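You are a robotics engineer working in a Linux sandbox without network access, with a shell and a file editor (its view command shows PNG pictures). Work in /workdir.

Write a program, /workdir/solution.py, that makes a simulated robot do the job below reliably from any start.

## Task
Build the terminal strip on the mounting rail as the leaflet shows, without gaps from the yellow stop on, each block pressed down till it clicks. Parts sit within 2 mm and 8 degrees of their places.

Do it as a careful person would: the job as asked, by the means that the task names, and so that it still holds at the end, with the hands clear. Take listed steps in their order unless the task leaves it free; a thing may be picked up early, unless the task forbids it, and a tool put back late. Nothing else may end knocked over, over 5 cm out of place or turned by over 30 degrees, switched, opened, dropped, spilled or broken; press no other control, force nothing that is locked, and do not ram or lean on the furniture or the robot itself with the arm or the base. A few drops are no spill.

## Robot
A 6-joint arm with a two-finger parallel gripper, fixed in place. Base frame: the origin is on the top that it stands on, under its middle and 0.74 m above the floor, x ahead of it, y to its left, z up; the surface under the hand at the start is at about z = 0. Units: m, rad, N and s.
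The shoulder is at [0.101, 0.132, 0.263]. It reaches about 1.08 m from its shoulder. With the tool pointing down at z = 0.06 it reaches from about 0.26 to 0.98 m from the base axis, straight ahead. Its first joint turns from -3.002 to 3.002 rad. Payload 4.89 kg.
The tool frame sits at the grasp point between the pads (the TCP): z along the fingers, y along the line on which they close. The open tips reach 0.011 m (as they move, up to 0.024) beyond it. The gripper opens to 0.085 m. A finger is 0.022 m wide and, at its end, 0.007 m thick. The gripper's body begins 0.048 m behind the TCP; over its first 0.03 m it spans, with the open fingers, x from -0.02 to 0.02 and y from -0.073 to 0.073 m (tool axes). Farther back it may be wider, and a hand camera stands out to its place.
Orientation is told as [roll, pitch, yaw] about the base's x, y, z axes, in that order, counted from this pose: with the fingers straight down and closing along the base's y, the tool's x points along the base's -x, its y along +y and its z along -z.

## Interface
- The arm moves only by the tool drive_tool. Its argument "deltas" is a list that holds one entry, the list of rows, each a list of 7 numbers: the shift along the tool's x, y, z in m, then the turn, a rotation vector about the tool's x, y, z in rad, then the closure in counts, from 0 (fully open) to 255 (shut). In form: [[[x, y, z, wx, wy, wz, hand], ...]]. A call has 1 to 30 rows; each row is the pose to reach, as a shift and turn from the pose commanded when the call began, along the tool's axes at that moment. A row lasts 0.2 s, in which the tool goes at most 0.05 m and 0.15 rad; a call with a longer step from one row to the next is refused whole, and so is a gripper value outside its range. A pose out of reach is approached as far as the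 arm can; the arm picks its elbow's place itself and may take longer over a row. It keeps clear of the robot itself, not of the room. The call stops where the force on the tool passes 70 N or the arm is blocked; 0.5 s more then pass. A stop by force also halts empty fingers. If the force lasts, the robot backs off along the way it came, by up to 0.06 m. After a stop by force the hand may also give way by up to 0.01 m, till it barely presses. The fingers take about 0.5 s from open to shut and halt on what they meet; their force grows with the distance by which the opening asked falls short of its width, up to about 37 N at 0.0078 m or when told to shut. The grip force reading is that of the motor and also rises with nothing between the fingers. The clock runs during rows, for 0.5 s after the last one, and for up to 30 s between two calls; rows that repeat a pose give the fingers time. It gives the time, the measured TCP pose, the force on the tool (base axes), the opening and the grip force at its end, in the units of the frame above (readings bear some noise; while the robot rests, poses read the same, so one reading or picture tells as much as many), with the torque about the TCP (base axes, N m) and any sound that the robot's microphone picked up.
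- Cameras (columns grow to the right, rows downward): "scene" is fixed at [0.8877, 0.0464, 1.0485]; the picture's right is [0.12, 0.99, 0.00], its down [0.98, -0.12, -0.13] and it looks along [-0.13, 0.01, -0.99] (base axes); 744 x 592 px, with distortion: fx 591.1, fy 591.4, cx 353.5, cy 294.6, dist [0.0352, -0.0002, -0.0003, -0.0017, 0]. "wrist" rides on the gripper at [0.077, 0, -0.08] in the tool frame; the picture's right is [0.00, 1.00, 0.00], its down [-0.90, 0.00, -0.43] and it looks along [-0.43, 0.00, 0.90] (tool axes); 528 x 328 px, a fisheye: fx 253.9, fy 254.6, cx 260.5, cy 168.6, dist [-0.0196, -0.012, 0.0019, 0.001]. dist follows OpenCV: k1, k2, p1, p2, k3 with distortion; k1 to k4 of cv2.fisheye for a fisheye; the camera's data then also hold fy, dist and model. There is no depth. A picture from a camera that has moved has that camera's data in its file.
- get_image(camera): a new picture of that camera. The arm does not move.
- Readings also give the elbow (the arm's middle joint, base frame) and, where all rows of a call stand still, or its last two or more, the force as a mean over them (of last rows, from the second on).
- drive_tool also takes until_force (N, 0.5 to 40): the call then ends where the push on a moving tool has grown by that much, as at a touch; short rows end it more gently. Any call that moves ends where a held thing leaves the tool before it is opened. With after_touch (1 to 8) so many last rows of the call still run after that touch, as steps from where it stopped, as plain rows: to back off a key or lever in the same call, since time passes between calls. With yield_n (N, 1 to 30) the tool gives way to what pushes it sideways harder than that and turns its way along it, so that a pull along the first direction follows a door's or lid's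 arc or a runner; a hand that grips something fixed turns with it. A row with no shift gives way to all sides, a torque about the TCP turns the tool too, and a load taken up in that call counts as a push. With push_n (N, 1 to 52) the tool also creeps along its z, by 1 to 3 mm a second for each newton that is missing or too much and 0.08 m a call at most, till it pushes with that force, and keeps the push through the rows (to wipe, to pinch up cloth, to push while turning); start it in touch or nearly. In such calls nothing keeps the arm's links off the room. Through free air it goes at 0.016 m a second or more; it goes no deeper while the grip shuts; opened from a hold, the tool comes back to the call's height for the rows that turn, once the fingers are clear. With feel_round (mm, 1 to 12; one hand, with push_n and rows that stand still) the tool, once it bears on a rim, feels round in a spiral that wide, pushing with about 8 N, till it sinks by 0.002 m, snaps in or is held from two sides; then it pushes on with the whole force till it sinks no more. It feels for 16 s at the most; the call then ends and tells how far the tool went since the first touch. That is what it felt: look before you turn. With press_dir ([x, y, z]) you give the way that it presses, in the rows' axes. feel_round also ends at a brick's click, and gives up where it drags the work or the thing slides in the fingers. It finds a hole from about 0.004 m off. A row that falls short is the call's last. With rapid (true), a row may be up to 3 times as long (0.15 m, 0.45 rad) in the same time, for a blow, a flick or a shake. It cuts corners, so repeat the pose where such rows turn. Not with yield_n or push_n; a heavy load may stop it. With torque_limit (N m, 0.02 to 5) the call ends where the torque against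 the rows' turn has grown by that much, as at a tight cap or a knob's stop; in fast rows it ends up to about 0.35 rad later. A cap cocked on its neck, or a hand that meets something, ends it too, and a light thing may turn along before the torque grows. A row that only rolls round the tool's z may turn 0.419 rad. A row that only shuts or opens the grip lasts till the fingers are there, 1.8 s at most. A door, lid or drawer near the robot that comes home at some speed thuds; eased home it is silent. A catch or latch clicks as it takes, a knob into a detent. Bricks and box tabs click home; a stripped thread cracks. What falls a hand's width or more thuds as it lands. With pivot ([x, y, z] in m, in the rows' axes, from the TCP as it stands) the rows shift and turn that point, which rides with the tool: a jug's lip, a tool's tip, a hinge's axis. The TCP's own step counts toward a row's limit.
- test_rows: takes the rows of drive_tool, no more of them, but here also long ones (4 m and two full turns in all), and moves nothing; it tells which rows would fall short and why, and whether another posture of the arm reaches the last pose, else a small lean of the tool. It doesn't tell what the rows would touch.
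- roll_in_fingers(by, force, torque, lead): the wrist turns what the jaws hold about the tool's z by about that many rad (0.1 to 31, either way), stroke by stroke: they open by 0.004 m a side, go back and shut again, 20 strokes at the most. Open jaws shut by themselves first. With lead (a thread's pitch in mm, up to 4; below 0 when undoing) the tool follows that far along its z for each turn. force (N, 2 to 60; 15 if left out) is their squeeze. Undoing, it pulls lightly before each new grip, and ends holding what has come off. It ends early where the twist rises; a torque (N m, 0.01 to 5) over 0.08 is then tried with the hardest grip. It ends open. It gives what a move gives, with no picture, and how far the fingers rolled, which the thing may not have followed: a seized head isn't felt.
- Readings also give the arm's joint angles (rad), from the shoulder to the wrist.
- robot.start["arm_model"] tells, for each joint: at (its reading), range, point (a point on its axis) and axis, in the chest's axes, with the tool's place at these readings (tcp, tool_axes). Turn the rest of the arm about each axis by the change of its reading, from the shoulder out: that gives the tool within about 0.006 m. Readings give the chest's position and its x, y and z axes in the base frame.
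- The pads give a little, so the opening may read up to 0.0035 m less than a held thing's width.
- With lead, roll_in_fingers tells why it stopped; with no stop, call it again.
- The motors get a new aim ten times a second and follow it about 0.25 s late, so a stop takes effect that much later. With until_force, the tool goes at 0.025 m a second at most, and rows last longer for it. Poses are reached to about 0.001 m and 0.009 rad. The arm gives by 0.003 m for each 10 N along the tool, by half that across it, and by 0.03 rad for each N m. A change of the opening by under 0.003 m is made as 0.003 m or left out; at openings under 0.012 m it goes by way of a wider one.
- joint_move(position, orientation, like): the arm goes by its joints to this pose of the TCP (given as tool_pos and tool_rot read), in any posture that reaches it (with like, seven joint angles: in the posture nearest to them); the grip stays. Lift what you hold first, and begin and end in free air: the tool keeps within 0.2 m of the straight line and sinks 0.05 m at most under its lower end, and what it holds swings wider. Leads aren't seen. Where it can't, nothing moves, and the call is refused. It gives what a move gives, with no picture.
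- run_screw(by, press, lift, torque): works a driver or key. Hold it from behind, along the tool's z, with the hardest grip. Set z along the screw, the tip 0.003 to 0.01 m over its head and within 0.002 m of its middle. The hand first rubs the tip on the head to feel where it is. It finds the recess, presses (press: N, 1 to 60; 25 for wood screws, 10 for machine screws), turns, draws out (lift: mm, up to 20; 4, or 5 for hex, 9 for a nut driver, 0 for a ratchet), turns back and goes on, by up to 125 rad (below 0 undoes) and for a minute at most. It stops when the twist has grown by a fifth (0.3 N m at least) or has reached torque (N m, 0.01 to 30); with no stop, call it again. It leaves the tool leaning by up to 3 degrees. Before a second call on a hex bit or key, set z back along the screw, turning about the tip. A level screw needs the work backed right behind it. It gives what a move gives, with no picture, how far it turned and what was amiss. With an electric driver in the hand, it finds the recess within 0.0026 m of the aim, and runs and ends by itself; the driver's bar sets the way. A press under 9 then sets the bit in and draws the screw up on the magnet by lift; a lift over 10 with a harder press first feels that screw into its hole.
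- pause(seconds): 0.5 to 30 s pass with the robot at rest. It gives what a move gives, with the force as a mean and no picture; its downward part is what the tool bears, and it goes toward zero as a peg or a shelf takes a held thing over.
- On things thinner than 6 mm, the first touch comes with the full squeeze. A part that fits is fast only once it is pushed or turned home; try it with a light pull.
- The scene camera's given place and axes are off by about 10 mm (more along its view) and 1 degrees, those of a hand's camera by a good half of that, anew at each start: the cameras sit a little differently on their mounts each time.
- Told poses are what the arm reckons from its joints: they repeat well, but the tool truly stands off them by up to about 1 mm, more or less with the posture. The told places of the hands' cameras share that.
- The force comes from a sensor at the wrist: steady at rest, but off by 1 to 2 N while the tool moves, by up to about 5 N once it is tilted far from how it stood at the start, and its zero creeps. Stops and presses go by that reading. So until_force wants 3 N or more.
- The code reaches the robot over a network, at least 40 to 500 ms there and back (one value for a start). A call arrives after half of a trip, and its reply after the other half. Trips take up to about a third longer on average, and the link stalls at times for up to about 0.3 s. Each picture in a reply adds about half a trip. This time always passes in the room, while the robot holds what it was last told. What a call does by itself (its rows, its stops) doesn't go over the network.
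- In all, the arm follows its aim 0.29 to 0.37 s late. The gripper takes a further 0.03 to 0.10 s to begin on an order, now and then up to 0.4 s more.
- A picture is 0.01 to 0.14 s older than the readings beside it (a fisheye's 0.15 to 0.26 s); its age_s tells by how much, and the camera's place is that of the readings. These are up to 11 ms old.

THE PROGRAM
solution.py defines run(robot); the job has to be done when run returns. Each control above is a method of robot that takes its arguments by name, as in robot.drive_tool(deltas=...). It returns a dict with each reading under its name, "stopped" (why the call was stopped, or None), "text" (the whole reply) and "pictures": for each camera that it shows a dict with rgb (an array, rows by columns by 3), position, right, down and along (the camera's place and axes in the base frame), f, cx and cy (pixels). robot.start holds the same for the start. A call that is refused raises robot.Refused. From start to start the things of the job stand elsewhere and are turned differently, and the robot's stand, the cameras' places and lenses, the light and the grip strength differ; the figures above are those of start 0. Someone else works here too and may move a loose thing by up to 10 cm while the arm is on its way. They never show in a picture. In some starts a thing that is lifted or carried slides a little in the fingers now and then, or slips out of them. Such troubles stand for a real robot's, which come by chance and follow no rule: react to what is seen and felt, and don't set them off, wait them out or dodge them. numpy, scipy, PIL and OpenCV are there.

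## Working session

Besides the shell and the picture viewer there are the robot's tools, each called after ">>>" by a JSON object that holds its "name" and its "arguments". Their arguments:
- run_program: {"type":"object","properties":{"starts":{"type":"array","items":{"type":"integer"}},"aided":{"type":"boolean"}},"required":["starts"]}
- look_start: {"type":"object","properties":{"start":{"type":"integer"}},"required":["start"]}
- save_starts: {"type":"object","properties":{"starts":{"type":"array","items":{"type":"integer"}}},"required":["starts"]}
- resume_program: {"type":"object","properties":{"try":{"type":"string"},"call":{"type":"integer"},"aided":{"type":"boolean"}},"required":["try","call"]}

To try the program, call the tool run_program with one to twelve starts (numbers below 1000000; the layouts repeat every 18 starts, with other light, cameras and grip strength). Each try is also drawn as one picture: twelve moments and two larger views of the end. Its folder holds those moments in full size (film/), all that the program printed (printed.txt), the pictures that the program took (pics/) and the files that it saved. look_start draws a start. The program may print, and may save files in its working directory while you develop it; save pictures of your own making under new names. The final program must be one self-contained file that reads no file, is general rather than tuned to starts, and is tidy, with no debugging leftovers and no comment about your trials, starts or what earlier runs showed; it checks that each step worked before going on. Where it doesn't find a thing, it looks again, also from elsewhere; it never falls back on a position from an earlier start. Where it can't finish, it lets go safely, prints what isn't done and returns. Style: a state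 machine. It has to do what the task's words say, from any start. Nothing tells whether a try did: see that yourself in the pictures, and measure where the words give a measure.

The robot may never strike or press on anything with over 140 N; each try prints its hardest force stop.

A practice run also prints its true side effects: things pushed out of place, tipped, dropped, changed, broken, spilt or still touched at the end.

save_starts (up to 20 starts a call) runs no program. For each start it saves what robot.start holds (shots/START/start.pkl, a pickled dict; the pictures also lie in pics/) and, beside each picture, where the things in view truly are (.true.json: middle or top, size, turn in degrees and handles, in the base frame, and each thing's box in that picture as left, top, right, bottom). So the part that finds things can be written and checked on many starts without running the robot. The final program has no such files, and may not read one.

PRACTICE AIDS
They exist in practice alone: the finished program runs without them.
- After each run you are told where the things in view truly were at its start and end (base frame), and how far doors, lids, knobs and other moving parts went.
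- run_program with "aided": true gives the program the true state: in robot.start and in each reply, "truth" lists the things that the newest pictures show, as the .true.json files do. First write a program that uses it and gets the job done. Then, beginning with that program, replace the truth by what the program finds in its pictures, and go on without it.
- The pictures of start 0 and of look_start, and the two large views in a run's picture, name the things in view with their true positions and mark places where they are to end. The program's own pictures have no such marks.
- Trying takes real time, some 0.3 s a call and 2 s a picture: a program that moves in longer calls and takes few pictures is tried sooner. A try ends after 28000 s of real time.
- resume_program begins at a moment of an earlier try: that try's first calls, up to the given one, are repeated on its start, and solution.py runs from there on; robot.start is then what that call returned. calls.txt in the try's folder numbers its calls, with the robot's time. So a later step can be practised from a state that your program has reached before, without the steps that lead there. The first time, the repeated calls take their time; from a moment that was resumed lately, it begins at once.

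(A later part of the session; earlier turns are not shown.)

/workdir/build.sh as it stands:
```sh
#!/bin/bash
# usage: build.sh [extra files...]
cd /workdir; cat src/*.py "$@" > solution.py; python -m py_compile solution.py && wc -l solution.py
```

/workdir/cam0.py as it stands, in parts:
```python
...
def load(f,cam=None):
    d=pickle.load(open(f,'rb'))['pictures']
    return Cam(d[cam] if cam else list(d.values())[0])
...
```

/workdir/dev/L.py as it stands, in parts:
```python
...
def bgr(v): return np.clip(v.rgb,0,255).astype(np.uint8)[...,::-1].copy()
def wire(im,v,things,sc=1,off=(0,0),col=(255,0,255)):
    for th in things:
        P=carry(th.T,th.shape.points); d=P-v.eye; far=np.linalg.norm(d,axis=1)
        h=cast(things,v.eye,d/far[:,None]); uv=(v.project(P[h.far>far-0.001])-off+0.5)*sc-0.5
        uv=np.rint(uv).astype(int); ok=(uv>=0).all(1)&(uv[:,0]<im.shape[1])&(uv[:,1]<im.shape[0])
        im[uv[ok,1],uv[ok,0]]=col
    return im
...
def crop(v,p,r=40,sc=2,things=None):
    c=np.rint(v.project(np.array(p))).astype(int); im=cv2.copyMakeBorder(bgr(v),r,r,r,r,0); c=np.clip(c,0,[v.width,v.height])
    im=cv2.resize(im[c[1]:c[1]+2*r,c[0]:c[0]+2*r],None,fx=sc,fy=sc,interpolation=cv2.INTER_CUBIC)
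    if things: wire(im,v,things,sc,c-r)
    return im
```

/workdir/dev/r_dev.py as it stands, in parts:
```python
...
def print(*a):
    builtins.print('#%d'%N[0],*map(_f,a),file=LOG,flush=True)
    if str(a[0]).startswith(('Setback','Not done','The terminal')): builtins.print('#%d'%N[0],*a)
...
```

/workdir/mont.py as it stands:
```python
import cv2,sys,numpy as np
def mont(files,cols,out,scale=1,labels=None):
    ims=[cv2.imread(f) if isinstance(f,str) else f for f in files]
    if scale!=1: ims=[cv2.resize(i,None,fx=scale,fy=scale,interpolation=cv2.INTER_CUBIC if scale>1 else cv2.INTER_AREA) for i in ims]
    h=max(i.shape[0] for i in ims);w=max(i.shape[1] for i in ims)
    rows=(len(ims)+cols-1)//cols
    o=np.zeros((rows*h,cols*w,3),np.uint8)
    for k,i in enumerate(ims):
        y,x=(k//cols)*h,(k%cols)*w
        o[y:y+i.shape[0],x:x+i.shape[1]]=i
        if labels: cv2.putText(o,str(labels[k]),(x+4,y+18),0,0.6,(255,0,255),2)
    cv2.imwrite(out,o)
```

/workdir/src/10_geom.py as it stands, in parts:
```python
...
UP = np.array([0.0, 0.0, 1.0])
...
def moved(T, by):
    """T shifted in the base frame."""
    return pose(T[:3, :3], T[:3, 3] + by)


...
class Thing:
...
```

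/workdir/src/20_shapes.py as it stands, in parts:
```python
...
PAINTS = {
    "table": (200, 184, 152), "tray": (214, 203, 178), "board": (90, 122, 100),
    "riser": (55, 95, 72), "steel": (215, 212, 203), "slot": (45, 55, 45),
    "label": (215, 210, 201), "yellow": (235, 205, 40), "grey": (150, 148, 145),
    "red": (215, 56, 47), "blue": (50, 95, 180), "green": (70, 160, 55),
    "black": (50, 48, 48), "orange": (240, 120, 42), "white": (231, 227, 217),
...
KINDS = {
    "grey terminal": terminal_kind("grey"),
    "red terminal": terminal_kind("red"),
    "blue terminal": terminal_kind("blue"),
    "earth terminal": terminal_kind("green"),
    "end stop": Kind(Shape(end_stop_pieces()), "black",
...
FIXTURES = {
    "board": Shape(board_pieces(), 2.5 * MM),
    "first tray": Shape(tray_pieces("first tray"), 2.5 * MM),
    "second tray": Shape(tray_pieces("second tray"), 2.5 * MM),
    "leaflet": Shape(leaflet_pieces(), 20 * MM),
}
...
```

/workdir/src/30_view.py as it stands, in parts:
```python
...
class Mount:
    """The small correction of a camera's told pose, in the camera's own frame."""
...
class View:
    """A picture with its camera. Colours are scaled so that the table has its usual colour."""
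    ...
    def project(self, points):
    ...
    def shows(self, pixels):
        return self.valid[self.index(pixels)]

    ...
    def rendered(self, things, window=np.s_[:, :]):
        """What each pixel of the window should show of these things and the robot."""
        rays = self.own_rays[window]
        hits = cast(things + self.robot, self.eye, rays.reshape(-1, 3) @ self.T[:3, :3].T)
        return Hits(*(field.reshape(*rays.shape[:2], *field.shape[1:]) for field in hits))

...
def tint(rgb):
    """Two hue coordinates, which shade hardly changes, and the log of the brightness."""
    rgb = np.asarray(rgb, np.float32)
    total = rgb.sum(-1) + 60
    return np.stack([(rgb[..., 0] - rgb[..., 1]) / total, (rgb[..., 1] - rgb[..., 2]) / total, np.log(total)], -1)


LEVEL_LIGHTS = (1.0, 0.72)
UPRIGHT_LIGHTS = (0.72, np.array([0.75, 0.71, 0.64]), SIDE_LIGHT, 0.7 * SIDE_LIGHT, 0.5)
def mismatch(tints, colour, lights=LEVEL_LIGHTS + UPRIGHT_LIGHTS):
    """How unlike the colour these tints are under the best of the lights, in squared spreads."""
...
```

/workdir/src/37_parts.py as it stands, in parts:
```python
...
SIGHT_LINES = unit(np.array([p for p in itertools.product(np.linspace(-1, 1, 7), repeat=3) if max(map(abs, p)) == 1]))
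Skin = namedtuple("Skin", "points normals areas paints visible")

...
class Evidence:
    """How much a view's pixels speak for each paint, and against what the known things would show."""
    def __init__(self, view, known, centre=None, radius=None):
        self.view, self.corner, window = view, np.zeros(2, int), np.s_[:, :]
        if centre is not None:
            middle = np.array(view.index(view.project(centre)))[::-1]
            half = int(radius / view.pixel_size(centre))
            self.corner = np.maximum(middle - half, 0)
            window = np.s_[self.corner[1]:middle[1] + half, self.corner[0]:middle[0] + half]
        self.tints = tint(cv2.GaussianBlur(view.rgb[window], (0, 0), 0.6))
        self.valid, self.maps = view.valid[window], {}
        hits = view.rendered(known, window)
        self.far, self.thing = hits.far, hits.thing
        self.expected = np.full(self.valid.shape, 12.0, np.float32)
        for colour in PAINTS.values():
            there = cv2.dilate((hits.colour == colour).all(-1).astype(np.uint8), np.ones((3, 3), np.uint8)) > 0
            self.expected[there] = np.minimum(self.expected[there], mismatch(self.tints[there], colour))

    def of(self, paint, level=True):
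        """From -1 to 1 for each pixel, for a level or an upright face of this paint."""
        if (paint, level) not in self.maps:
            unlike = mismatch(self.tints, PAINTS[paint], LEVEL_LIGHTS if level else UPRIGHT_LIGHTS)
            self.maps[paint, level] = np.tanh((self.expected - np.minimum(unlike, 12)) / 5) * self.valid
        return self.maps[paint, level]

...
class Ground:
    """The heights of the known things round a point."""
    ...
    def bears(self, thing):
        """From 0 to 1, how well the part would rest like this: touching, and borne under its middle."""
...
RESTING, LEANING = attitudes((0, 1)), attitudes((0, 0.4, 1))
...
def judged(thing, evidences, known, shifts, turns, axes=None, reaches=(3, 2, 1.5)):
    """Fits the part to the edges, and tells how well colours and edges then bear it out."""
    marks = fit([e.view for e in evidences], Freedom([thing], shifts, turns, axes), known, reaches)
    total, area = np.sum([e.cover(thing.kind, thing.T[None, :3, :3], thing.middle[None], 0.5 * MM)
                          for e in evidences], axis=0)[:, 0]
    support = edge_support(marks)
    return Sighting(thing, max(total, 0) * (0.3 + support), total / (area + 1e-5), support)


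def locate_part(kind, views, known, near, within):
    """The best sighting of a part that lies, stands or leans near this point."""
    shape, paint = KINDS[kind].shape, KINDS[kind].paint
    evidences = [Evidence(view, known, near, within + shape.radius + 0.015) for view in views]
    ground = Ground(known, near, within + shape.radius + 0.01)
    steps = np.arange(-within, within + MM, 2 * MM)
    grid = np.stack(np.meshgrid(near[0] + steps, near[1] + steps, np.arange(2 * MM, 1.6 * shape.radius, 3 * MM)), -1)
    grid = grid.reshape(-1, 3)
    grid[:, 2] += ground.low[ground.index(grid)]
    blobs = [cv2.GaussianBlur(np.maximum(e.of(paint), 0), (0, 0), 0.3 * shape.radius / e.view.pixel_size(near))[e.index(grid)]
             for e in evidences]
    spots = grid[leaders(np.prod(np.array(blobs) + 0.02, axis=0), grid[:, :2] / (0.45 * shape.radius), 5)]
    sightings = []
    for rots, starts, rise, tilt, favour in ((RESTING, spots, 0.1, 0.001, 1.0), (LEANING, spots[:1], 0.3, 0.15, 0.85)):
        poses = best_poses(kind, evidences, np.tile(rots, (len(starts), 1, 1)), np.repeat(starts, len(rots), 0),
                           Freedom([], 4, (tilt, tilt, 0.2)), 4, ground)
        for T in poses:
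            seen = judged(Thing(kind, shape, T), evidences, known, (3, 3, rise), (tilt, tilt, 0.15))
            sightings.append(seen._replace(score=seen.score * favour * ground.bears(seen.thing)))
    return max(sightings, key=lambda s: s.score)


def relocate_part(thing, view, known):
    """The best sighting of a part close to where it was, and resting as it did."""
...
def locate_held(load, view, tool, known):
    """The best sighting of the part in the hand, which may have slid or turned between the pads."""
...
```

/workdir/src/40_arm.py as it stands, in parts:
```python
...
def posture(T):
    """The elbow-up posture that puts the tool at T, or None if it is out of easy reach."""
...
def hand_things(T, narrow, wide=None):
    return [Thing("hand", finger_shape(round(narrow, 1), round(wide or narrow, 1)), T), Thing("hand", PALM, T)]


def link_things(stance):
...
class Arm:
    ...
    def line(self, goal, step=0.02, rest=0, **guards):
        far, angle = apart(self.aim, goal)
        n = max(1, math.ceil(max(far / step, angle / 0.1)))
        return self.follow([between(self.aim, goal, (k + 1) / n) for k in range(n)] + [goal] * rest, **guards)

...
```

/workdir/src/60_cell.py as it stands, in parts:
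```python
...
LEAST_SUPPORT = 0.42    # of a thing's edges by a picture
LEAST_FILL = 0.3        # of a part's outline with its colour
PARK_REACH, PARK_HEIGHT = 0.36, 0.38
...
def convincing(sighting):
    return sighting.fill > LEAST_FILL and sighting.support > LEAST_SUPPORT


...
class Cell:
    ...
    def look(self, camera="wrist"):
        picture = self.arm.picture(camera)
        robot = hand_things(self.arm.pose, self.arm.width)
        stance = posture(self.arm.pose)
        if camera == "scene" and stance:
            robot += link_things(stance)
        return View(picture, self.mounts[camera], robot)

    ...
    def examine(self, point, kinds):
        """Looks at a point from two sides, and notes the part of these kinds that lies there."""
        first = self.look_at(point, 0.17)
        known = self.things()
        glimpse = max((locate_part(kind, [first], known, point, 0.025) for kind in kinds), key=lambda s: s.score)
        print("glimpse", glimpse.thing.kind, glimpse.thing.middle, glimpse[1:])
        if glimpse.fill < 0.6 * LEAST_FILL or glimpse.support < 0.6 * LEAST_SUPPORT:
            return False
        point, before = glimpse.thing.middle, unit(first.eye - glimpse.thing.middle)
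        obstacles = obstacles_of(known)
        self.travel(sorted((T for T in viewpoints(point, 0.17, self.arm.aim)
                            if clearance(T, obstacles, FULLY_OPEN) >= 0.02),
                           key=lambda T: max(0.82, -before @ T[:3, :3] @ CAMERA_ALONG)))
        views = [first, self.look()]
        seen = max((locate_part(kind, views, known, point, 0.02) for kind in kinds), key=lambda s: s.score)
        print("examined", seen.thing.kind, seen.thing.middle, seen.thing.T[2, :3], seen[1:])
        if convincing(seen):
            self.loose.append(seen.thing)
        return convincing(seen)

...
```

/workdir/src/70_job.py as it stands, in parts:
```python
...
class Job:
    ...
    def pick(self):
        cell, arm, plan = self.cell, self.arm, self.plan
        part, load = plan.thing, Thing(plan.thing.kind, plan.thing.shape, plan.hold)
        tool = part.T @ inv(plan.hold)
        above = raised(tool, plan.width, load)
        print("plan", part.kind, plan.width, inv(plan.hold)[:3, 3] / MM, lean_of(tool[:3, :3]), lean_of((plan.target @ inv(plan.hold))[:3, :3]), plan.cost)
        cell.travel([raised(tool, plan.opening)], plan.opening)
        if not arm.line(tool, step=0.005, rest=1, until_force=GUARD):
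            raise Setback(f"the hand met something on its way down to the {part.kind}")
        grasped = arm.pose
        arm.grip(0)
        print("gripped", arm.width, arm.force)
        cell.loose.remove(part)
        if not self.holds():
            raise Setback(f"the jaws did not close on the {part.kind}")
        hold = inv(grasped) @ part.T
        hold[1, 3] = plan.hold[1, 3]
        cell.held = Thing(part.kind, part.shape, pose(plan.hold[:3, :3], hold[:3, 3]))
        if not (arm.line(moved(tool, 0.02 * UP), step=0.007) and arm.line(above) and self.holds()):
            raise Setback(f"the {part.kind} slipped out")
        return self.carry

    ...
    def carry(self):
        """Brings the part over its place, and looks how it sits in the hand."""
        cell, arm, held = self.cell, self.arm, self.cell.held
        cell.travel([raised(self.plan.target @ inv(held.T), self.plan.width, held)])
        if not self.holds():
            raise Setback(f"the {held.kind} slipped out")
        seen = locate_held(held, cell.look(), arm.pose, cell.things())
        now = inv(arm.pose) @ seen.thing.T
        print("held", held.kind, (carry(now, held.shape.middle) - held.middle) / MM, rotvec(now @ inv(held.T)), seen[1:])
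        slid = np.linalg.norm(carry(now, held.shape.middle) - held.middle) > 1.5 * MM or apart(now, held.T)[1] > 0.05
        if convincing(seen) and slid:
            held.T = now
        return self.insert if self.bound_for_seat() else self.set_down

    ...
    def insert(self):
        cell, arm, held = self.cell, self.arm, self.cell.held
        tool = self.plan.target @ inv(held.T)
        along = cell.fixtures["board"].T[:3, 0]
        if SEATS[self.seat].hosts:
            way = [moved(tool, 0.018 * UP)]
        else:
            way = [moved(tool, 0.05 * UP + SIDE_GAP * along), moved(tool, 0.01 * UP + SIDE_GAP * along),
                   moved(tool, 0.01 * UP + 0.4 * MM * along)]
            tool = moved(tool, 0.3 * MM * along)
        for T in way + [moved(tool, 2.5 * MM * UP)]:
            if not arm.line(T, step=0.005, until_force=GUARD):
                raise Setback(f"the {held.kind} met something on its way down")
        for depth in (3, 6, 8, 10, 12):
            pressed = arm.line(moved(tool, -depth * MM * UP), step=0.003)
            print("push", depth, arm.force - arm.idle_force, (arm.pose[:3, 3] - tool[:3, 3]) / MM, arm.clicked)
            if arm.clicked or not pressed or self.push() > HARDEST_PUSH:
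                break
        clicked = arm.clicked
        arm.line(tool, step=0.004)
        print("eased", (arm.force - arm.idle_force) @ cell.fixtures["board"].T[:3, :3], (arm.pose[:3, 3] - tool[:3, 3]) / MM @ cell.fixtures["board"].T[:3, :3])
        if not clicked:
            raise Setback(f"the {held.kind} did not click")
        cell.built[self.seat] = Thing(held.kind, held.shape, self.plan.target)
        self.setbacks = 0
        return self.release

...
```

```bash
cd /workdir; ls runs/015_start0 runs; cut -c1-220 runs/015_start0/log.txt | sed -n 1,140p
```

```text
runs:
002_start1
003_start0
004_start0
005_start0
007_start0
008_start0
009_start0
010_start0
011_start13
012_start13
013_start0
013_start1
013_start12
013_start13
013_start16
013_start17
013_start20
013_start21
013_start26
013_start9
014_start13
015_start0

runs/015_start0:
board.pkl
calls.txt
film
film.png
log.txt
pics
printed.txt
solution.py
views.pkl
#0 STATE sight
#3 sight first tray 0.72
#3 sight second tray 0.77
#3 sight board 0.82
#3 sight leaflet 0.71
#3 STATE measure
#5 measure board 0.71 0.88
#5   board [0.673 0.1   0.   ] 0.79 [0.    0.    0.001] 0.709
#7 measure board 0.72 0.9
#7   board [ 0.68  0.1  -0.  ] 0.788 [-0.003 -0.001 -0.001] 0.75
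#9 measure board 0.67 0.87
#9   board [0.68  0.1   0.001] 0.787 [-0.003 -0.    -0.001] 0.735
#11 measure board 0.51 0.8
#11   board [0.68  0.1   0.001] 0.787 [-0.003 -0.    -0.001] 0.686
#14 measure board 0.53 0.86
#14   board [0.68 0.1  0.  ] 0.788 [-0.003 -0.    -0.001] 0.685
#16 measure board 0.8 0.93
#16   board [0.68 0.1  0.  ] 0.788 [-0.003 -0.    -0.001] 0.702
#18 measure board 0.62 0.8
#18   board [0.68 0.1  0.  ] 0.788 [-0.003 -0.    -0.001] 0.676
#20 measure first tray 0.64 0.83
#22 measure first tray 0.74 0.8
#24 measure second tray 0.67 0.83
#26 measure second tray 0.77 0.81
#26 measure board 0.82 0.96
#26 measure first tray 0.72 0.92
#26 measure second tray 0.77 0.89
#26 scene [ 0.004 -0.003  0.007] 0.818
#26 hint white marker 0.562 [ 0.651 -0.02   0.014]
#28 glimpse white marker [ 0.646 -0.018  0.009] 0.000656 0.896 0.769
#30 examined white marker [ 0.648 -0.02   0.005] [ 1.    -0.001 -0.   ] 0.00116 0.868 0.53
#30 hint yellow marker 0.537 [0.89  0.42  0.013]
#32 glimpse yellow marker [0.886 0.422 0.014] 0.000749 0.894 0.865
#34 examined yellow marker [0.886 0.422 0.015] [-0.002 -0.     1.   ] 0.00111 0.9 0.741
#34 hint jumper 0.518 [0.766 0.194 0.01 ]
#36 glimpse jumper [0.767 0.193 0.014] 0.000262 0.758 0.746
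#38 examined jumper [0.767 0.193 0.014] [-0.  0.  1.] 0.000521 0.779 0.745
#38 hint jumper 0.484 [ 0.439 -0.197  0.008]
#40 glimpse jumper [ 0.442 -0.195  0.014] 0.000254 0.746 0.769
#42 examined jumper [ 0.442 -0.195  0.014] [0.001 0.001 1.   ] 0.000472 0.696 0.757
#42 STATE choose
#42 STATE inspect
#45 inspect end stop [-0.095 -0.31  -0.005] 0.00623 0.000476 0.467 0.73
#45 STATE pick
#45 plan end stop 28 [ 0.1   0.   54.65] 0.00287 0.00611 1.43
#48 gripped 28 [ 0.26 -1.02  0.52]
#50 STATE carry
#52    TRUTH end stop [0.638, 0.058, 0.117] 45 1
#52 held end stop [-4.32  0.05  6.37] [ 0.001  0.036 -0.   ] 0.000786 0.816 0.576
#52 STATE insert
#56    reply 136 stopped in row 2: the force on the tool changed by as much as was asked; the commanded pose now lies on the row's line, as far along as the tool got ["stopped in row 2: the force on the tool changed by a
#56 Setback in insert: the end stop met something on its way down
#56 STATE recover
#57 STATE carry
#59    TRUTH end stop [0.635, 0.055, 0.123] 45 5
#59 held end stop [-0.399  0.021 -0.85 ] [-0.    -0.069 -0.001] 0.000693 0.774 0.567
#59 STATE insert
#63    reply 146 stopped in row 2: the force on the tool changed by as much as was asked; the commanded pose now lies on the row's line, as far along as the tool got ["stopped in row 2: the force on the tool changed by a
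#63 Setback in insert: the end stop met something on its way down
#63 STATE recover
#64 STATE carry
#66 held end stop [ 0.3   0.01 -1.86] [-0.    -0.079 -0.   ] 0.000619 0.734 0.588
#66 STATE insert
#70    reply 157 stopped in row 2: the force on the tool changed by as much as was asked; the commanded pose now lies on the row's line, as far along as the tool got ["stopped in row 2: the force on the tool changed by a
#70 Setback in insert: the end stop met something on its way down
#70 STATE recover
#71 STATE carry
#73 held end stop [-0.037  0.002 -0.56 ] [ 0.    -0.041 -0.   ] 0.000602 0.74 0.636
#73 STATE insert
#78 push 3 [1.89 4.88 3.91] [ 0.45  0.78 -1.78] False
#79 push 6 [1.49 3.88 8.21] [ 0.65  0.68 -2.88] False
#80 push 8 [-0.21  3.68 12.41] [ 0.65  0.68 -2.98] False
#81    reply 172 None ['heard: snap'] F [-1.1, 4.4, 13.7] w 0.028
#81 push 10 [-0.91  4.78 15.01] [ 0.35  1.18 -3.88] True
#82 eased [ 8.54  1.37 -9.38] [ 1.01  0.53 -3.88]
#82 STATE release
#85 STATE choose
#85 STATE inspect
#87    TRUTH end stop [0.638, 0.058, 0.044] 45 0
#87 inspect grey terminal [-0.15  -0.364 -0.002] 0.0124 0.000216 0.151 0.743
#87 hint grey terminal 0.182 [ 0.542 -0.037  0.031]
#89 glimpse grey terminal [ 0.532 -0.049  0.032] 0.000194 0.157 0.691
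#89 hint grey terminal 0.112 [ 0.555 -0.166  0.047]
#91 glimpse grey terminal [ 0.584 -0.139  0.075] 0 -0.52 0.172
#91 STATE choose
#91 STATE search
#94 hint grey terminal 0.421 [ 0.525 -0.044  0.038]
#96 glimpse grey terminal [ 0.532 -0.049  0.032] 0.00013 0.106 0.647
#96 Setback in search: cannot find grey terminal
#96 STATE recover
#97 STATE choose
#97 STATE search
#100 hint grey terminal 0.411 [ 0.528 -0.046  0.041]
#102 glimpse grey terminal [ 0.532 -0.048  0.032] 0.000102 0.0886 0.681
#102 Setback in search: cannot find grey terminal
#102 STATE recover
#103 STATE choose
#103 STATE search
#106 hint grey terminal 0.422 [ 0.525 -0.044  0.038]
#108 glimpse grey terminal [ 0.532 -0.049  0.032] 9.41e-05 0.079 0.619
#108 Setback in search: cannot find grey terminal
#108 STATE recover
#109 STATE choose
#109 STATE search
#112 hint grey terminal 0.421 [ 0.525 -0.044  0.038]
#114 glimpse grey terminal [ 0.532 -0.049  0.032] 6.01e-05 0.0533 0.657
#114 Setback in search: cannot find grey terminal
#114 STATE recover
#115 STATE choose
#115 STATE search
#118 hint grey terminal 0.393 [ 0.528 -0.046  0.041]
#120 glimpse grey terminal [ 0.532 -0.048  0.032] 0.00013 0.119 0.644
#120 Setback in search: cannot find grey terminal
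#120 STATE recover
#121 STATE choose
#121 STATE search
#124 hint grey terminal 0.413 [ 0.525 -0.044  0.038]
#126 glimpse grey terminal [ 0.532 -0.048  0.032] 0.000105 0.085 0.657
#126 Setback in search: cannot find grey terminal
#126 STATE recover
#127 STATE choose
#127 STATE search
#130 hint grey terminal 0.422 [ 0.525 -0.044  0.038]
#132 glimpse grey terminal [ 0.532 -0.048  0.032] 7.68e-05 0.0672 0.669
#132 Setback in search: cannot find grey terminal
#132 STATE recover
#133 STATE choose
#133 STATE search
#136 hint grey terminal 0.393 [ 0.529 -0.046  0.038]
#138 glimpse grey terminal [ 0.532 -0.048  0.032] 6.58e-05 0.0583 0.662
#138 Setback in search: cannot find grey terminal
#138 STATE recover
#139 STATE choose
#139 STATE search
#142 hint grey terminal 0.423 [ 0.525 -0.044  0.038]
#144 glimpse grey terminal [ 0.532 -0.049  0.032] 0.000154 0.125 0.647
#144 Setback in search: cannot find grey terminal
#144 STATE recover
#145 STATE choose
#145 STATE search
```

```bash
cd /workdir; cat >> dev/L.py <<'EOF'
class Run:
    def __init__(s,name):
        s.dir=sorted(glob.glob(f'/workdir/runs/{name}*'))[-1] if not os.path.isdir(f'/workdir/runs/{name}') else f'/workdir/runs/{name}'
        s.log={e['call']:e for e in pickle.load(open(s.dir+'/views.pkl','rb'))}
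    def view(s,call,final=False):
        e=s.log[call]; pic=dict(e['picture']); pic['rgb']=cv2.imdecode(pic['rgb'],1); m=Mount(); m.T=e['mount']
        if final: m.T=[x for x in s.log.values() if x['camera']==e['camera']][-1]['mount']
        robot=hand_things(e['pose'],e['width'])+(link_things(posture(e['pose'])) if e['camera']=='scene' and posture(e['pose']) else [])
        return View(pic,m,robot)
    def things(s,call): return [Thing(k,FIXTURES[k] if k in FIXTURES else KINDS[k].shape,T) for k,T in s.log[call]['things']]
    def held(s,call):
        k,T=s.log[call]['held']; return Thing(k,KINDS[k].shape,T)
EOF
cat > dev/t.py <<'EOF'
from L import *
r=Run('015'); v=r.view(52); h=r.held(52); tool=r.log[52]['pose']
t0=Thing(h.kind,h.shape,tool@h.T)
s=locate_held(h,v,tool,r.things(52))
print(t0.middle*1000, s.thing.middle*1000, [t for t in r.log[52]['truth'] if t['name']=='end stop'])
a=crop(v,t0.middle,110,3); b=crop(v,t0.middle,110,3,[t0]); wire(b,v,v.robot[:1],3,np.rint(v.project(t0.middle)).astype(int)-110,(0,255,0))
cv2.imwrite('v/a.png',np.hstack([(255*(a/255.)**0.6).astype(np.uint8),b]))
EOF
cd dev; PYTHONPATH=/workdir/dev; cd ..; PYTHONPATH=dev python dev/t.py
```

```text
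Traceback (most recent call last):
  File "/workdir/dev/t.py", line 1, in <module>
    from L import *
  File "/workdir/dev/L.py", line 3, in <module>
    from mont import mont
  File "/workdir/mont.py", line 1, in <module>
    import cv2,sys,numpy as np
ModuleNotFoundError: No module named 'cv2'
```

View /workdir/v/a.png

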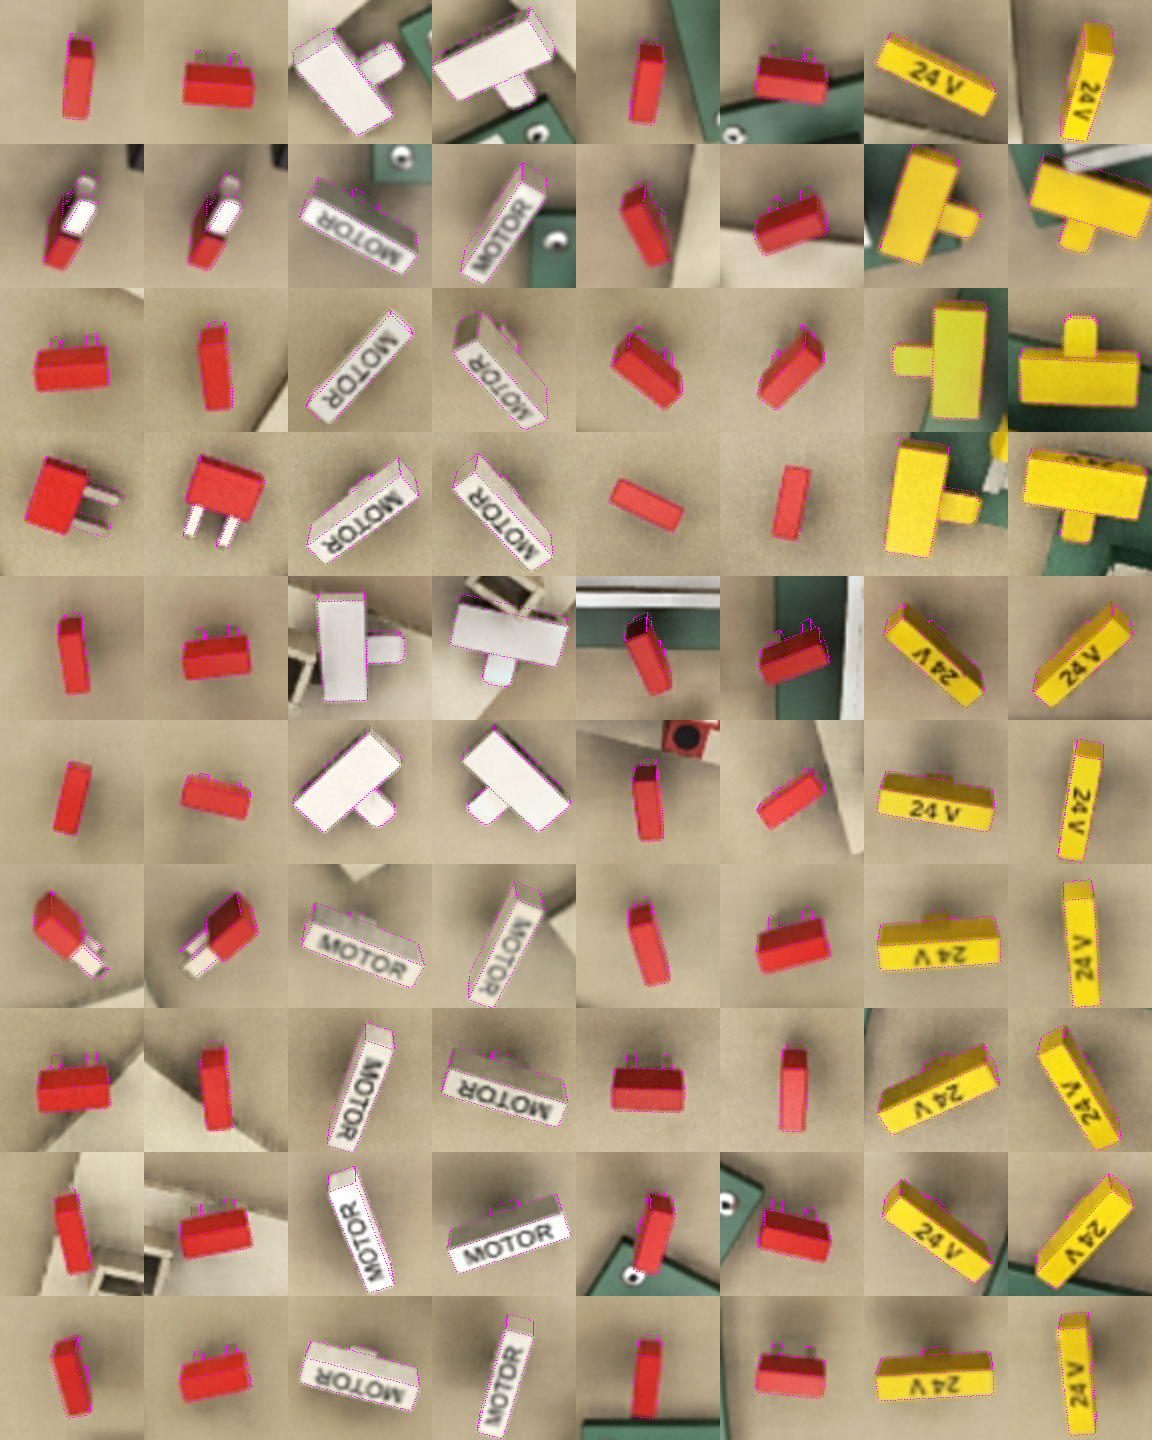

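```bash
cd /workdir; python dev/t.py
```

```text
[638.43  59.1  117.39] [641.49  62.19 111.05] [{'name': 'end stop', 'centre': [0.638, 0.058, 0.117], 'size': [0.01, 0.05, 0.044], 'yaw': 45.0, 'tilt': 1, 'foot_top_z': [0.095, 0.139]}, {'name': 'end stop', 'centre': [0.895, 0.278, 0.03], 'size': [0.01, 0.05, 0.044], 'yaw': 45.0, 'tilt': 0, 'foot_top_z': [0.008, 0.052]}]
```

View /workdir/v/a.png

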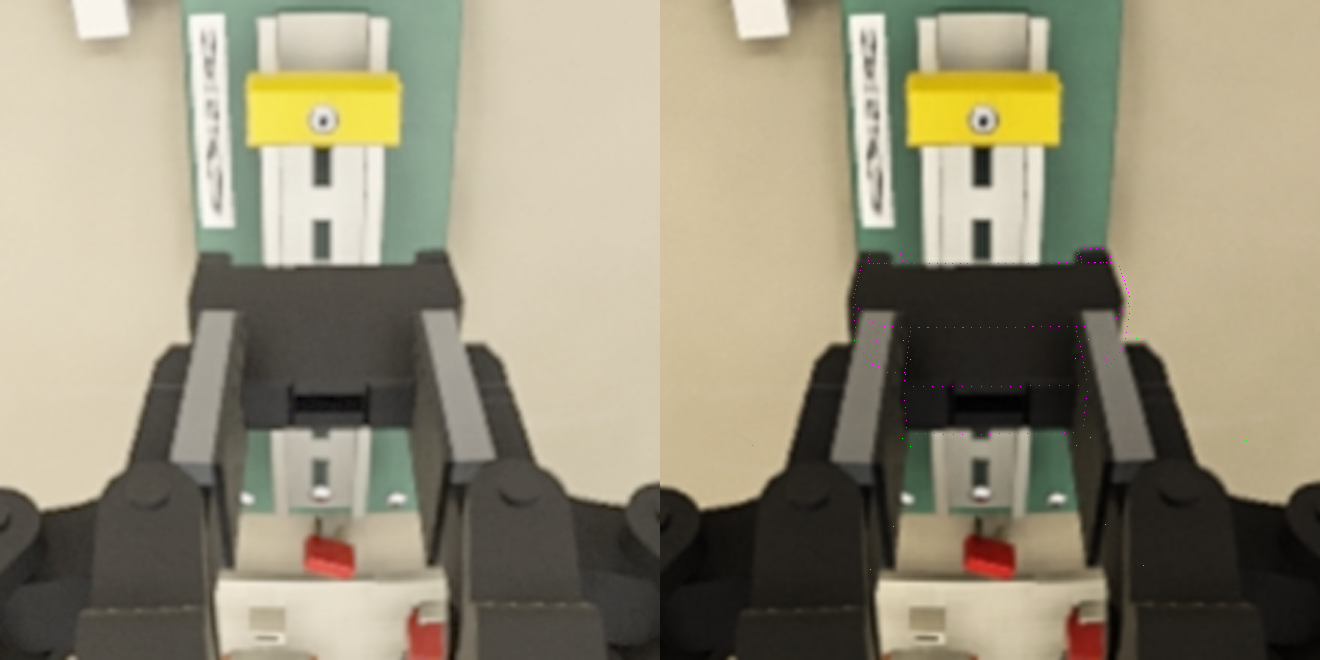

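```bash
cd /workdir; cat > dev/t.py <<'EOF'
from L import *
r=Run('015'); v=r.view(87); th=r.things(87)
g=min([t for t in th if t.kind=='grey terminal'],key=lambda t:np.linalg.norm(t.middle-[0.532,-0.049,0.032]))
known=[t for t in th if t is not g]
e=Evidence(v,known)
def im(f): return cv2.cvtColor(np.clip(128+127*f,0,255).astype(np.uint8),cv2.COLOR_GRAY2BGR)
c=np.rint(v.project(g.middle)).astype(int); w=np.s_[c[1]-80:c[1]+80,c[0]-80:c[0]+80]
out=np.hstack([bgr(v)[w],im(e.of('grey',True))[w],im(e.of('grey',False))[w],im(e.expected/6-1)[w]])
cv2.imwrite('v/a.png',cv2.resize(out,None,fx=2,fy=2,interpolation=cv2.INTER_CUBIC))
h=v.rendered([g]+known); 
for k in range(len(g.shape.pieces)):
  for lev in (1,0):
    m=cv2.erode(((h.thing==0)&(h.piece==k)&((h.normal[...,2]>0.5)==lev)).astype(np.uint8),np.ones((3,3)))>0
    if m.sum()>5: print(k,lev,m.sum(),np.median(v.rgb[m],0),np.array2string(np.median(tint(v.rgb[m]),0),precision=3))
EOF
python dev/t.py
```

```text
0 1 180 [166.49 142.87 130.44] [0.011 0.028 6.17 ]
0 0 976 [88.65 86.59 75.46] [0.006 0.036 5.742]
1 1 178 [167.57 163.98 152.  ] [0.005 0.02  6.297]
1 0 419 [111.35 109.32  94.87] [0.006 0.036 5.928]
2 1 64 [49.73 48.16 43.12] [0.004 0.022 5.303]
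5 1 88 [252.97 245.69 233.93] [0.009 0.015 6.675]
6 1 62 [41.08 38.96 37.73] [0.006 0.013 5.181]
7 1 96 [252.97 245.69 233.93] [0.008 0.015 6.675]
8 1 65 [40.   38.96 36.65] [0.006 0.013 5.174]
```

View /workdir/v/a.png

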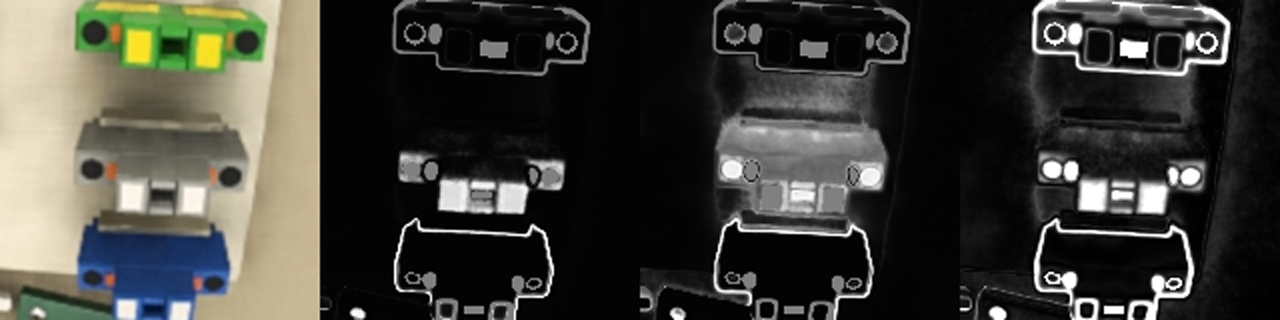

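```bash
cd /workdir; cat > dev/t.py <<'EOF'
from L import *
r=Run('015'); vs=[r.view(28),r.view(30)]; known=r.things(28)
print([t for t in r.log[28]['truth'] if 'white' in t['name']])
g=locate_part('white marker',vs[:1],known,np.array([0.651,-0.02,0.014]),0.025)
s=locate_part('white marker',vs,known,g.thing.middle,0.02)
ev=[Evidence(v,known,g.thing.middle,0.06) for v in vs]
j=judged(Thing(g.thing.kind,g.thing.shape,g.thing.T),ev,known,(3,3,3),(0.15,0.15,0.15),reaches=(5,3,2,1.5))
gr=Ground(known,g.thing.middle,0.06)
for x in (g,s,j): print(x.thing.middle*1000,x.thing.T[2,:3],x[1:],gr.bears(x.thing))
cv2.imwrite('v/a.png',np.vstack([np.hstack([crop(v,g.thing.middle,50,3,[x.thing]+known) for x in (g,s,j)]) for v in vs]))
EOF
python dev/t.py
```

```text
[{'name': 'white group marker', 'centre': [0.646, -0.019, 0.009], 'size': [0.009, 0.038, 0.029], 'yaw': 57.0, 'tilt': 88, 'foot_top_z': [0.0, 0.018]}]
[646.42 -18.5    8.56] [0.98 0.2  0.04] (np.float64(0.0006592037598917411), np.float64(0.8987262135549924), np.float64(0.7707008734367568)) 1.0
[646.61 -18.9    7.82] [0.98 0.2  0.04] (np.float64(0.0011901539503393799), np.float64(0.8947537552335986), np.float64(0.7130143367725742)) 0.9888465167382796
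[646.56 -18.85   7.96] [0.98 0.21 0.04] (np.float64(0.0013945407071346918), np.float64(0.8920252067456573), np.float64(0.7002093326354353)) 0.9935639795819589
```

View /workdir/v/a.png

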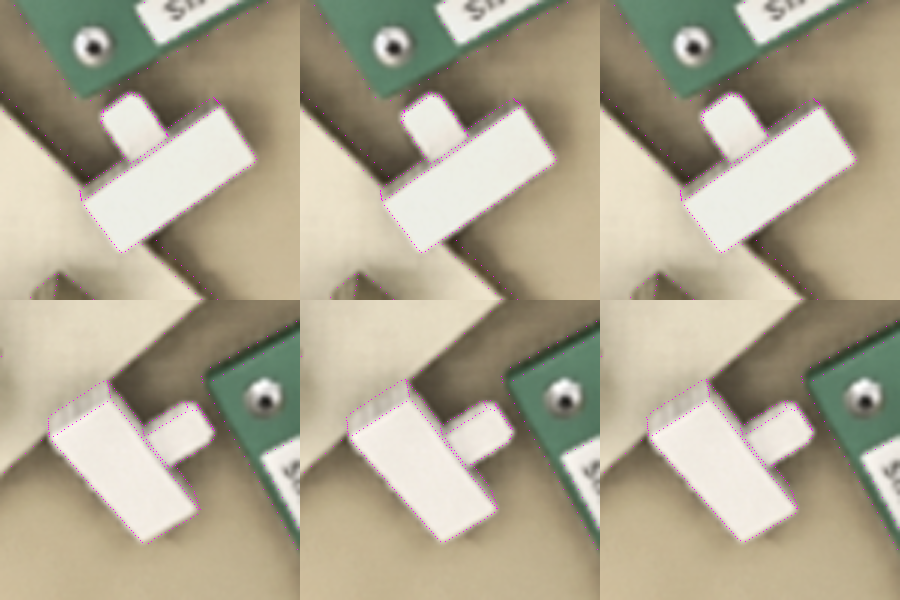

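```bash
cd /workdir; python - <<'EOF'
import re
p='src/37_parts.py'; s=open(p).read()
s=s.replace("""        for colour in PAINTS.values():
            there = cv2.dilate((hits.colour == colour).all(-1).astype(np.uint8), np.ones((3, 3), np.uint8)) > 0
            self.expected[there] = np.minimum(self.expected[there], mismatch(self.tints[there], colour))
""","""        for colour in PAINTS.values():
            painted = (hits.colour == colour).all(-1)
            there, upright = (cv2.dilate(mask.astype(np.uint8), np.ones((3, 3), np.uint8)) > 0
                              for mask in (painted, painted & (hits.normal[..., 2] < 0.7)))
            unlike = np.minimum(mismatch(self.tints[there], colour, LEVEL_LIGHTS),
                                mismatch(self.tints[there], colour, UPRIGHT_LIGHTS) + DEEP_SHADE * ~upright[there])
            self.expected[there] = np.minimum(self.expected[there], unlike)
""")
s=s.replace('''Skin = namedtuple("Skin"''','''DEEP_SHADE = 2.5        # the mismatch charged for taking a level face to be as dark as an upright one
Skin = namedtuple("Skin"''')
s=s.replace("max(total, 0) * (0.3 + support)","max(total, 0) * support ** 1.5")
s=s.replace('''def locate_part(kind, views, known, near, within):
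    """The best sighting of a part that lies, stands or leans near this point."""''','''def locate_part(kind, views, known, near, within, guesses=()):
    """The best sighting of a part that lies, stands or leans near this point."""''')
s=s.replace("""    for rots, starts, rise, tilt, favour in ((RESTING, spots, 0.1, 0.001, 1.0), (LEANING, spots[:1], 0.3, 0.15, 0.85)):
""","""    for rots, starts, rise, tilt, favour in ((RESTING, spots, 0.1, 0.001, 1.0), (LEANING, spots[:1], 0.3, 0.15, 0.8)):
""")
s=s.replace("""        for T in poses:
            seen = judged(Thing(kind, shape, T), evidences, known, (3, 3, rise), (tilt, tilt, 0.15))
""","""        for T in poses + ([*guesses, max(sightings, key=lambda s: s.score).thing.T] if sightings else []):
            seen = judged(Thing(kind, shape, T), evidences, known, (3, 3, rise), (tilt, tilt, 0.15))
""")
open(p,'w').write(s)
p='src/60_cell.py'; s=open(p).read()
s=s.replace("locate_part(kind, views, known, point, 0.02) for kind in kinds","locate_part(kind, views, known, point, 0.02, [glimpse.thing.T] * (kind == glimpse.thing.kind)) for kind in kinds")
s=s.replace("LEAST_FILL = 0.3 ","LEAST_FILL = 0.15 ")
open(p,'w').write(s)
p='src/70_job.py'; s=open(p).read()
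s=s.replace("""        if convincing(seen) and slid:
            held.T = now
""","")
s=s.replace("""        arm.line(tool, step=0.004)
        print("eased\"""","""        arm.line(arm.pose, step=0.004)
        print("eased\"""")
s=s.replace("""        if not (arm.line(moved(tool, 0.02 * UP), step=0.007)""","""        cell.look()
        if not (arm.line(moved(tool, 0.02 * UP), step=0.007)""")
open(p,'w').write(s)
EOF
cat dev/t_part.py dev/t_hint.py; cat > dev/t.py <<'EOF'
from L import *
r=Run('015'); v=r.view(87); th=r.things(87)
for g in [t for t in th if t.kind in KINDS and v.shows(v.project(t.middle))]:
    s=relocate_part(g,v,[t for t in th if t is not g]); print(g.kind,np.array(s[1:]))
EOF
python dev/t.py
```

```text
from L import *
ims=[]
for s in map(int,sys.argv[1:]):
    D=Data(f'../runs/013_start{s}/survey.pkl'); th=D.things()
    for k,t in enumerate(D.small[:4]):
        t0=time.time(); vs=D.views[12+2*k:14+2*k]
        if len(vs)<2: continue
        g=locate_part(KN[t['name']],vs,th,np.array(t['centre'])+[0.005,-0.004,0.004],0.025)
        T=g.thing.T; dy=(np.degrees(heading(T))-t['yaw']+90)%180-90
        print(f"{s:2d} {g.thing.kind:13s} err {(g.thing.middle-t['centre'])*1e3} tilt {np.degrees(np.arccos(T[2,2])):.0f}/{t['tilt']} dyaw {dy:.0f} fill {g.fill:.2f} sup {g.support:.2f} {time.time()-t0:.1f}s")
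        ims+=[crop(v,t['centre'],36,2,[g.thing]) for v in vs]
mont(ims,8,'../v/a.png')
from L import *
for s in map(int,sys.argv[1:]):
    D=Data(f'../runs/013_start{s}/survey.pkl'); th=D.things(); t0=time.time()
    E=[Evidence(v,th) for v in [D.views[0]]]
    for kind in ('jumper','white marker','yellow marker','grey terminal','end stop'):
        H=[h for e in E for h in hints_of(kind,e,th)]
        tr=[np.array(t['centre']) for t in D.small if KN[t['name']]==kind]
        out=''
        for sc,p in sorted(H,key=lambda h:-h[0]):
            d=min([np.linalg.norm((p-t)[:2]) for t in tr]+[1]); out+=f' {sc:.2f}'+(f'[{d*1e3:.0f}]' if d<0.025 else '')
        print(s,kind[:6],out,end=' | ')
    print('%.1fs'%(time.time()-t0))
end stop [0.   0.34 0.81]
earth terminal [0.   0.62 0.64]
grey terminal [0.   0.38 0.74]
blue terminal [0.   0.72 0.81]
grey terminal [0.   0.05 0.58]
red terminal [0.   0.76 0.8 ]
white marker [0.   0.21 0.42]
```

```bash
cd /workdir; ./build.sh dev/r_dev.py; cd dev; python t_hint.py 0 1 9 12 13 16 17 20 21 26 | cut -c1-200
```

```text
1835 solution.py
0 jumper  0.52[2] 0.48[3] 0.11 0.11 0.09 0.08 | 0 white   0.55[6] 0.30 0.27 0.25 0.25 0.24 | 0 yellow  0.54[5] 0.14 0.11 | 0 grey t  0.46 0.40 0.28 0.21 0.20 0.16 | 0 end st  0.05 | 0.8s
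1 jumper  0.60[8] 0.60[8] 0.12 0.11 0.10 | 1 white   0.50[12] 0.36 0.34 0.31 0.28 0.26 | 1 yellow  0.60[11] 0.23 0.16 | 1 grey t  0.45 0.33 0.27 0.26 0.22 0.20 | 1 end st  0.41 0.40 0.35 0.20 0.16 0.1
9 jumper  0.49[3] 0.46[1] 0.11 0.11 0.10 0.09 | 9 white   0.54 0.51 0.47[9] 0.32 0.27 0.27 | 9 yellow  0.58[7] 0.15 0.14 | 9 grey t  0.29 0.28 0.26 0.25 0.23 0.19 | 9 end st  0.35 0.07 0.06 | 0.8s
12 jumper  0.60[6] 0.50[7] 0.12 0.11 0.09 0.08 | 12 white   0.47[10] 0.30 0.30 0.29 0.27 0.26 | 12 yellow  0.57[1] 0.23 0.21 | 12 grey t  0.43 0.31 0.21 0.19 0.19 0.16 | 12 end st  0.46 0.06 0.06 | 0.
13 jumper  0.53[2] 0.50[4] 0.10 0.07 0.06 0.06 | 13 white   0.43[10] 0.40 0.38 0.30 0.27 0.27 | 13 yellow  0.51[2] 0.27 | 13 grey t  0.31 0.28 0.24 0.21 0.19 0.18 | 13 end st  0.33 0.22 0.10 0.07 0.06
16 jumper  0.59[8] 0.43[4] 0.11 0.08 0.07 | 16 white   0.58[6] 0.29 0.28 0.26 0.25 0.23 | 16 yellow  0.57[4] 0.28 0.24 | 16 grey t  0.32 0.30 0.26 0.25 0.21 0.16 | 16 end st  0.34 0.31 0.24 0.23 0.11 
17 jumper  0.59[7] 0.53[3] 0.12 0.08 0.07 0.05 | 17 white   0.43[4] 0.30 0.28 0.28 0.28 0.27 | 17 yellow  0.50[5] 0.30 0.22 | 17 grey t  0.21 0.14 0.14 0.12 0.10 0.09 | 17 end st  0.06 0.05 0.05 | 0.9
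20 jumper  0.56[4] 0.49[1] 0.12 0.11 0.09 0.08 | 20 white   0.44[5] 0.27 0.26 0.25 0.24 0.23 | 20 yellow  0.47[3] 0.22 0.12 | 20 grey t  0.30 0.23 0.15 0.15 0.14 0.12 | 20 end st  0.32 0.21 0.13 0.06 
21 jumper  0.56[3] 0.44[4] 0.11 0.10 0.08 0.04 | 21 white   0.47[5] 0.28 0.24 0.21 0.20 0.20 | 21 yellow  0.49[1] 0.22 0.18 | 21 grey t  0.31 0.26 0.20 0.16 0.12 0.11 | 21 end st  0.07 | 0.9s
26 jumper  0.56[5] 0.53[3] 0.13 0.12 0.10 0.09 | 26 white   0.47[5] 0.30 0.29 0.28 0.26 0.25 | 26 yellow  0.52[2] 0.25 0.14 | 26 grey t  0.40 0.37 0.36 0.28 0.26 0.18 | 26 end st  0.34 0.27 0.22 0.21 
```

>>> {"name": "run_program", "arguments": {"starts": [2], "aided": true}}

```text
start 2: the program ran to its end; ended at 609 s after 431 calls; force stops 0; side effects: strip bridge is still touched; picture: runs/016_start2/film.png
truly, at the start (base frame, m): jumper bridge middle [0.848, -0.43, 0.014], turned 35.0 degrees; white group marker middle [0.446, -0.436, 0.015], turned 72.0 degrees; jumper bridge middle [0.381, -0.223, 0.014], turned 178.0 degrees; yellow group marker middle [0.573, -0.271, 0.015], turned -137.0 degrees; end stop middle [0.798, -0.488, 0.03], turned 170.0 degrees; grey terminal middle [0.712, -0.473, 0.033], turned 170.0 degrees; grey terminal middle [0.771, -0.386, 0.033], turned 170.0 degrees; grey terminal middle [0.247, -0.512, 0.033], turned 170.0 degrees; earth terminal middle [0.755, -0.48, 0.033], turned 170.0 degrees; partition plate middle [0.263, -0.418, 0.037], turned 170.0 degrees; red terminal middle [0.728, -0.378, 0.033], turned 170.0 degrees; red terminal middle [0.29, -0.52, 0.033], turned 170.0 degrees; blue terminal middle [0.668, -0.465, 0.033], turned 170.0 degrees; blue terminal middle [0.204, -0.505, 0.033], turned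 170.0 degrees; earth terminal middle [0.16, -0.497, 0.033], turned 170.0 degrees; end stop middle [0.22, -0.41, 0.03], turned 170.0 degrees
truly, at the end (base frame, m): jumper bridge middle [0.848, -0.43, 0.014], turned 35.0 degrees; white group marker middle [0.446, -0.436, 0.015], turned 72.0 degrees; jumper bridge middle [0.488, -0.34, 0.072], turned -180.0 degrees; yellow group marker middle [0.573, -0.271, 0.015], turned -137.0 degrees; end stop middle [0.558, -0.34, 0.044], turned -180.0 degrees; grey terminal middle [0.547, -0.34, 0.046], turned -180.0 degrees; grey terminal middle [0.535, -0.34, 0.046], turned -180.0 degrees; grey terminal middle [0.523, -0.34, 0.046], turned 180.0 degrees; earth terminal middle [0.51, -0.34, 0.046], turned -180.0 degrees; partition plate middle [0.502, -0.34, 0.051], turned 180.0 degrees; red terminal middle [0.494, -0.34, 0.046], turned 180.0 degrees; red terminal middle [0.482, -0.34, 0.046], turned 180.0 degrees; blue terminal middle [0.47, -0.34, 0.046], turned 180.0 degrees; blue terminal middle [0.457, -0.34, 0.046], turned 180.0 degrees; earth terminal middle [0.445, -0.34, 0.046], turned 180.0 degrees; end stop middle [0.434, -0.34, 0.044], turned 1.0 degrees
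#299 Setback in insert: the jumper did not click
#310 Setback in insert: the jumper did not click
#321 Setback in insert: the jumper did not click
#332 Setback in insert: the jumper did not click
#343 Setback in insert: the jumper did not click
#354 Setback in insert: the jumper did not click
#365 Setback in insert: the jumper did not click
#376 Setback in insert: the jumper did not click
#387 Setback in insert: the jumper did not click
#398 Setback in insert: the jumper did not click
#409 Setback in insert: the jumper did not click
#420 Setback in insert: the jumper did not click
#431 Setback in insert: the jumper did not click
#431 Not done
```

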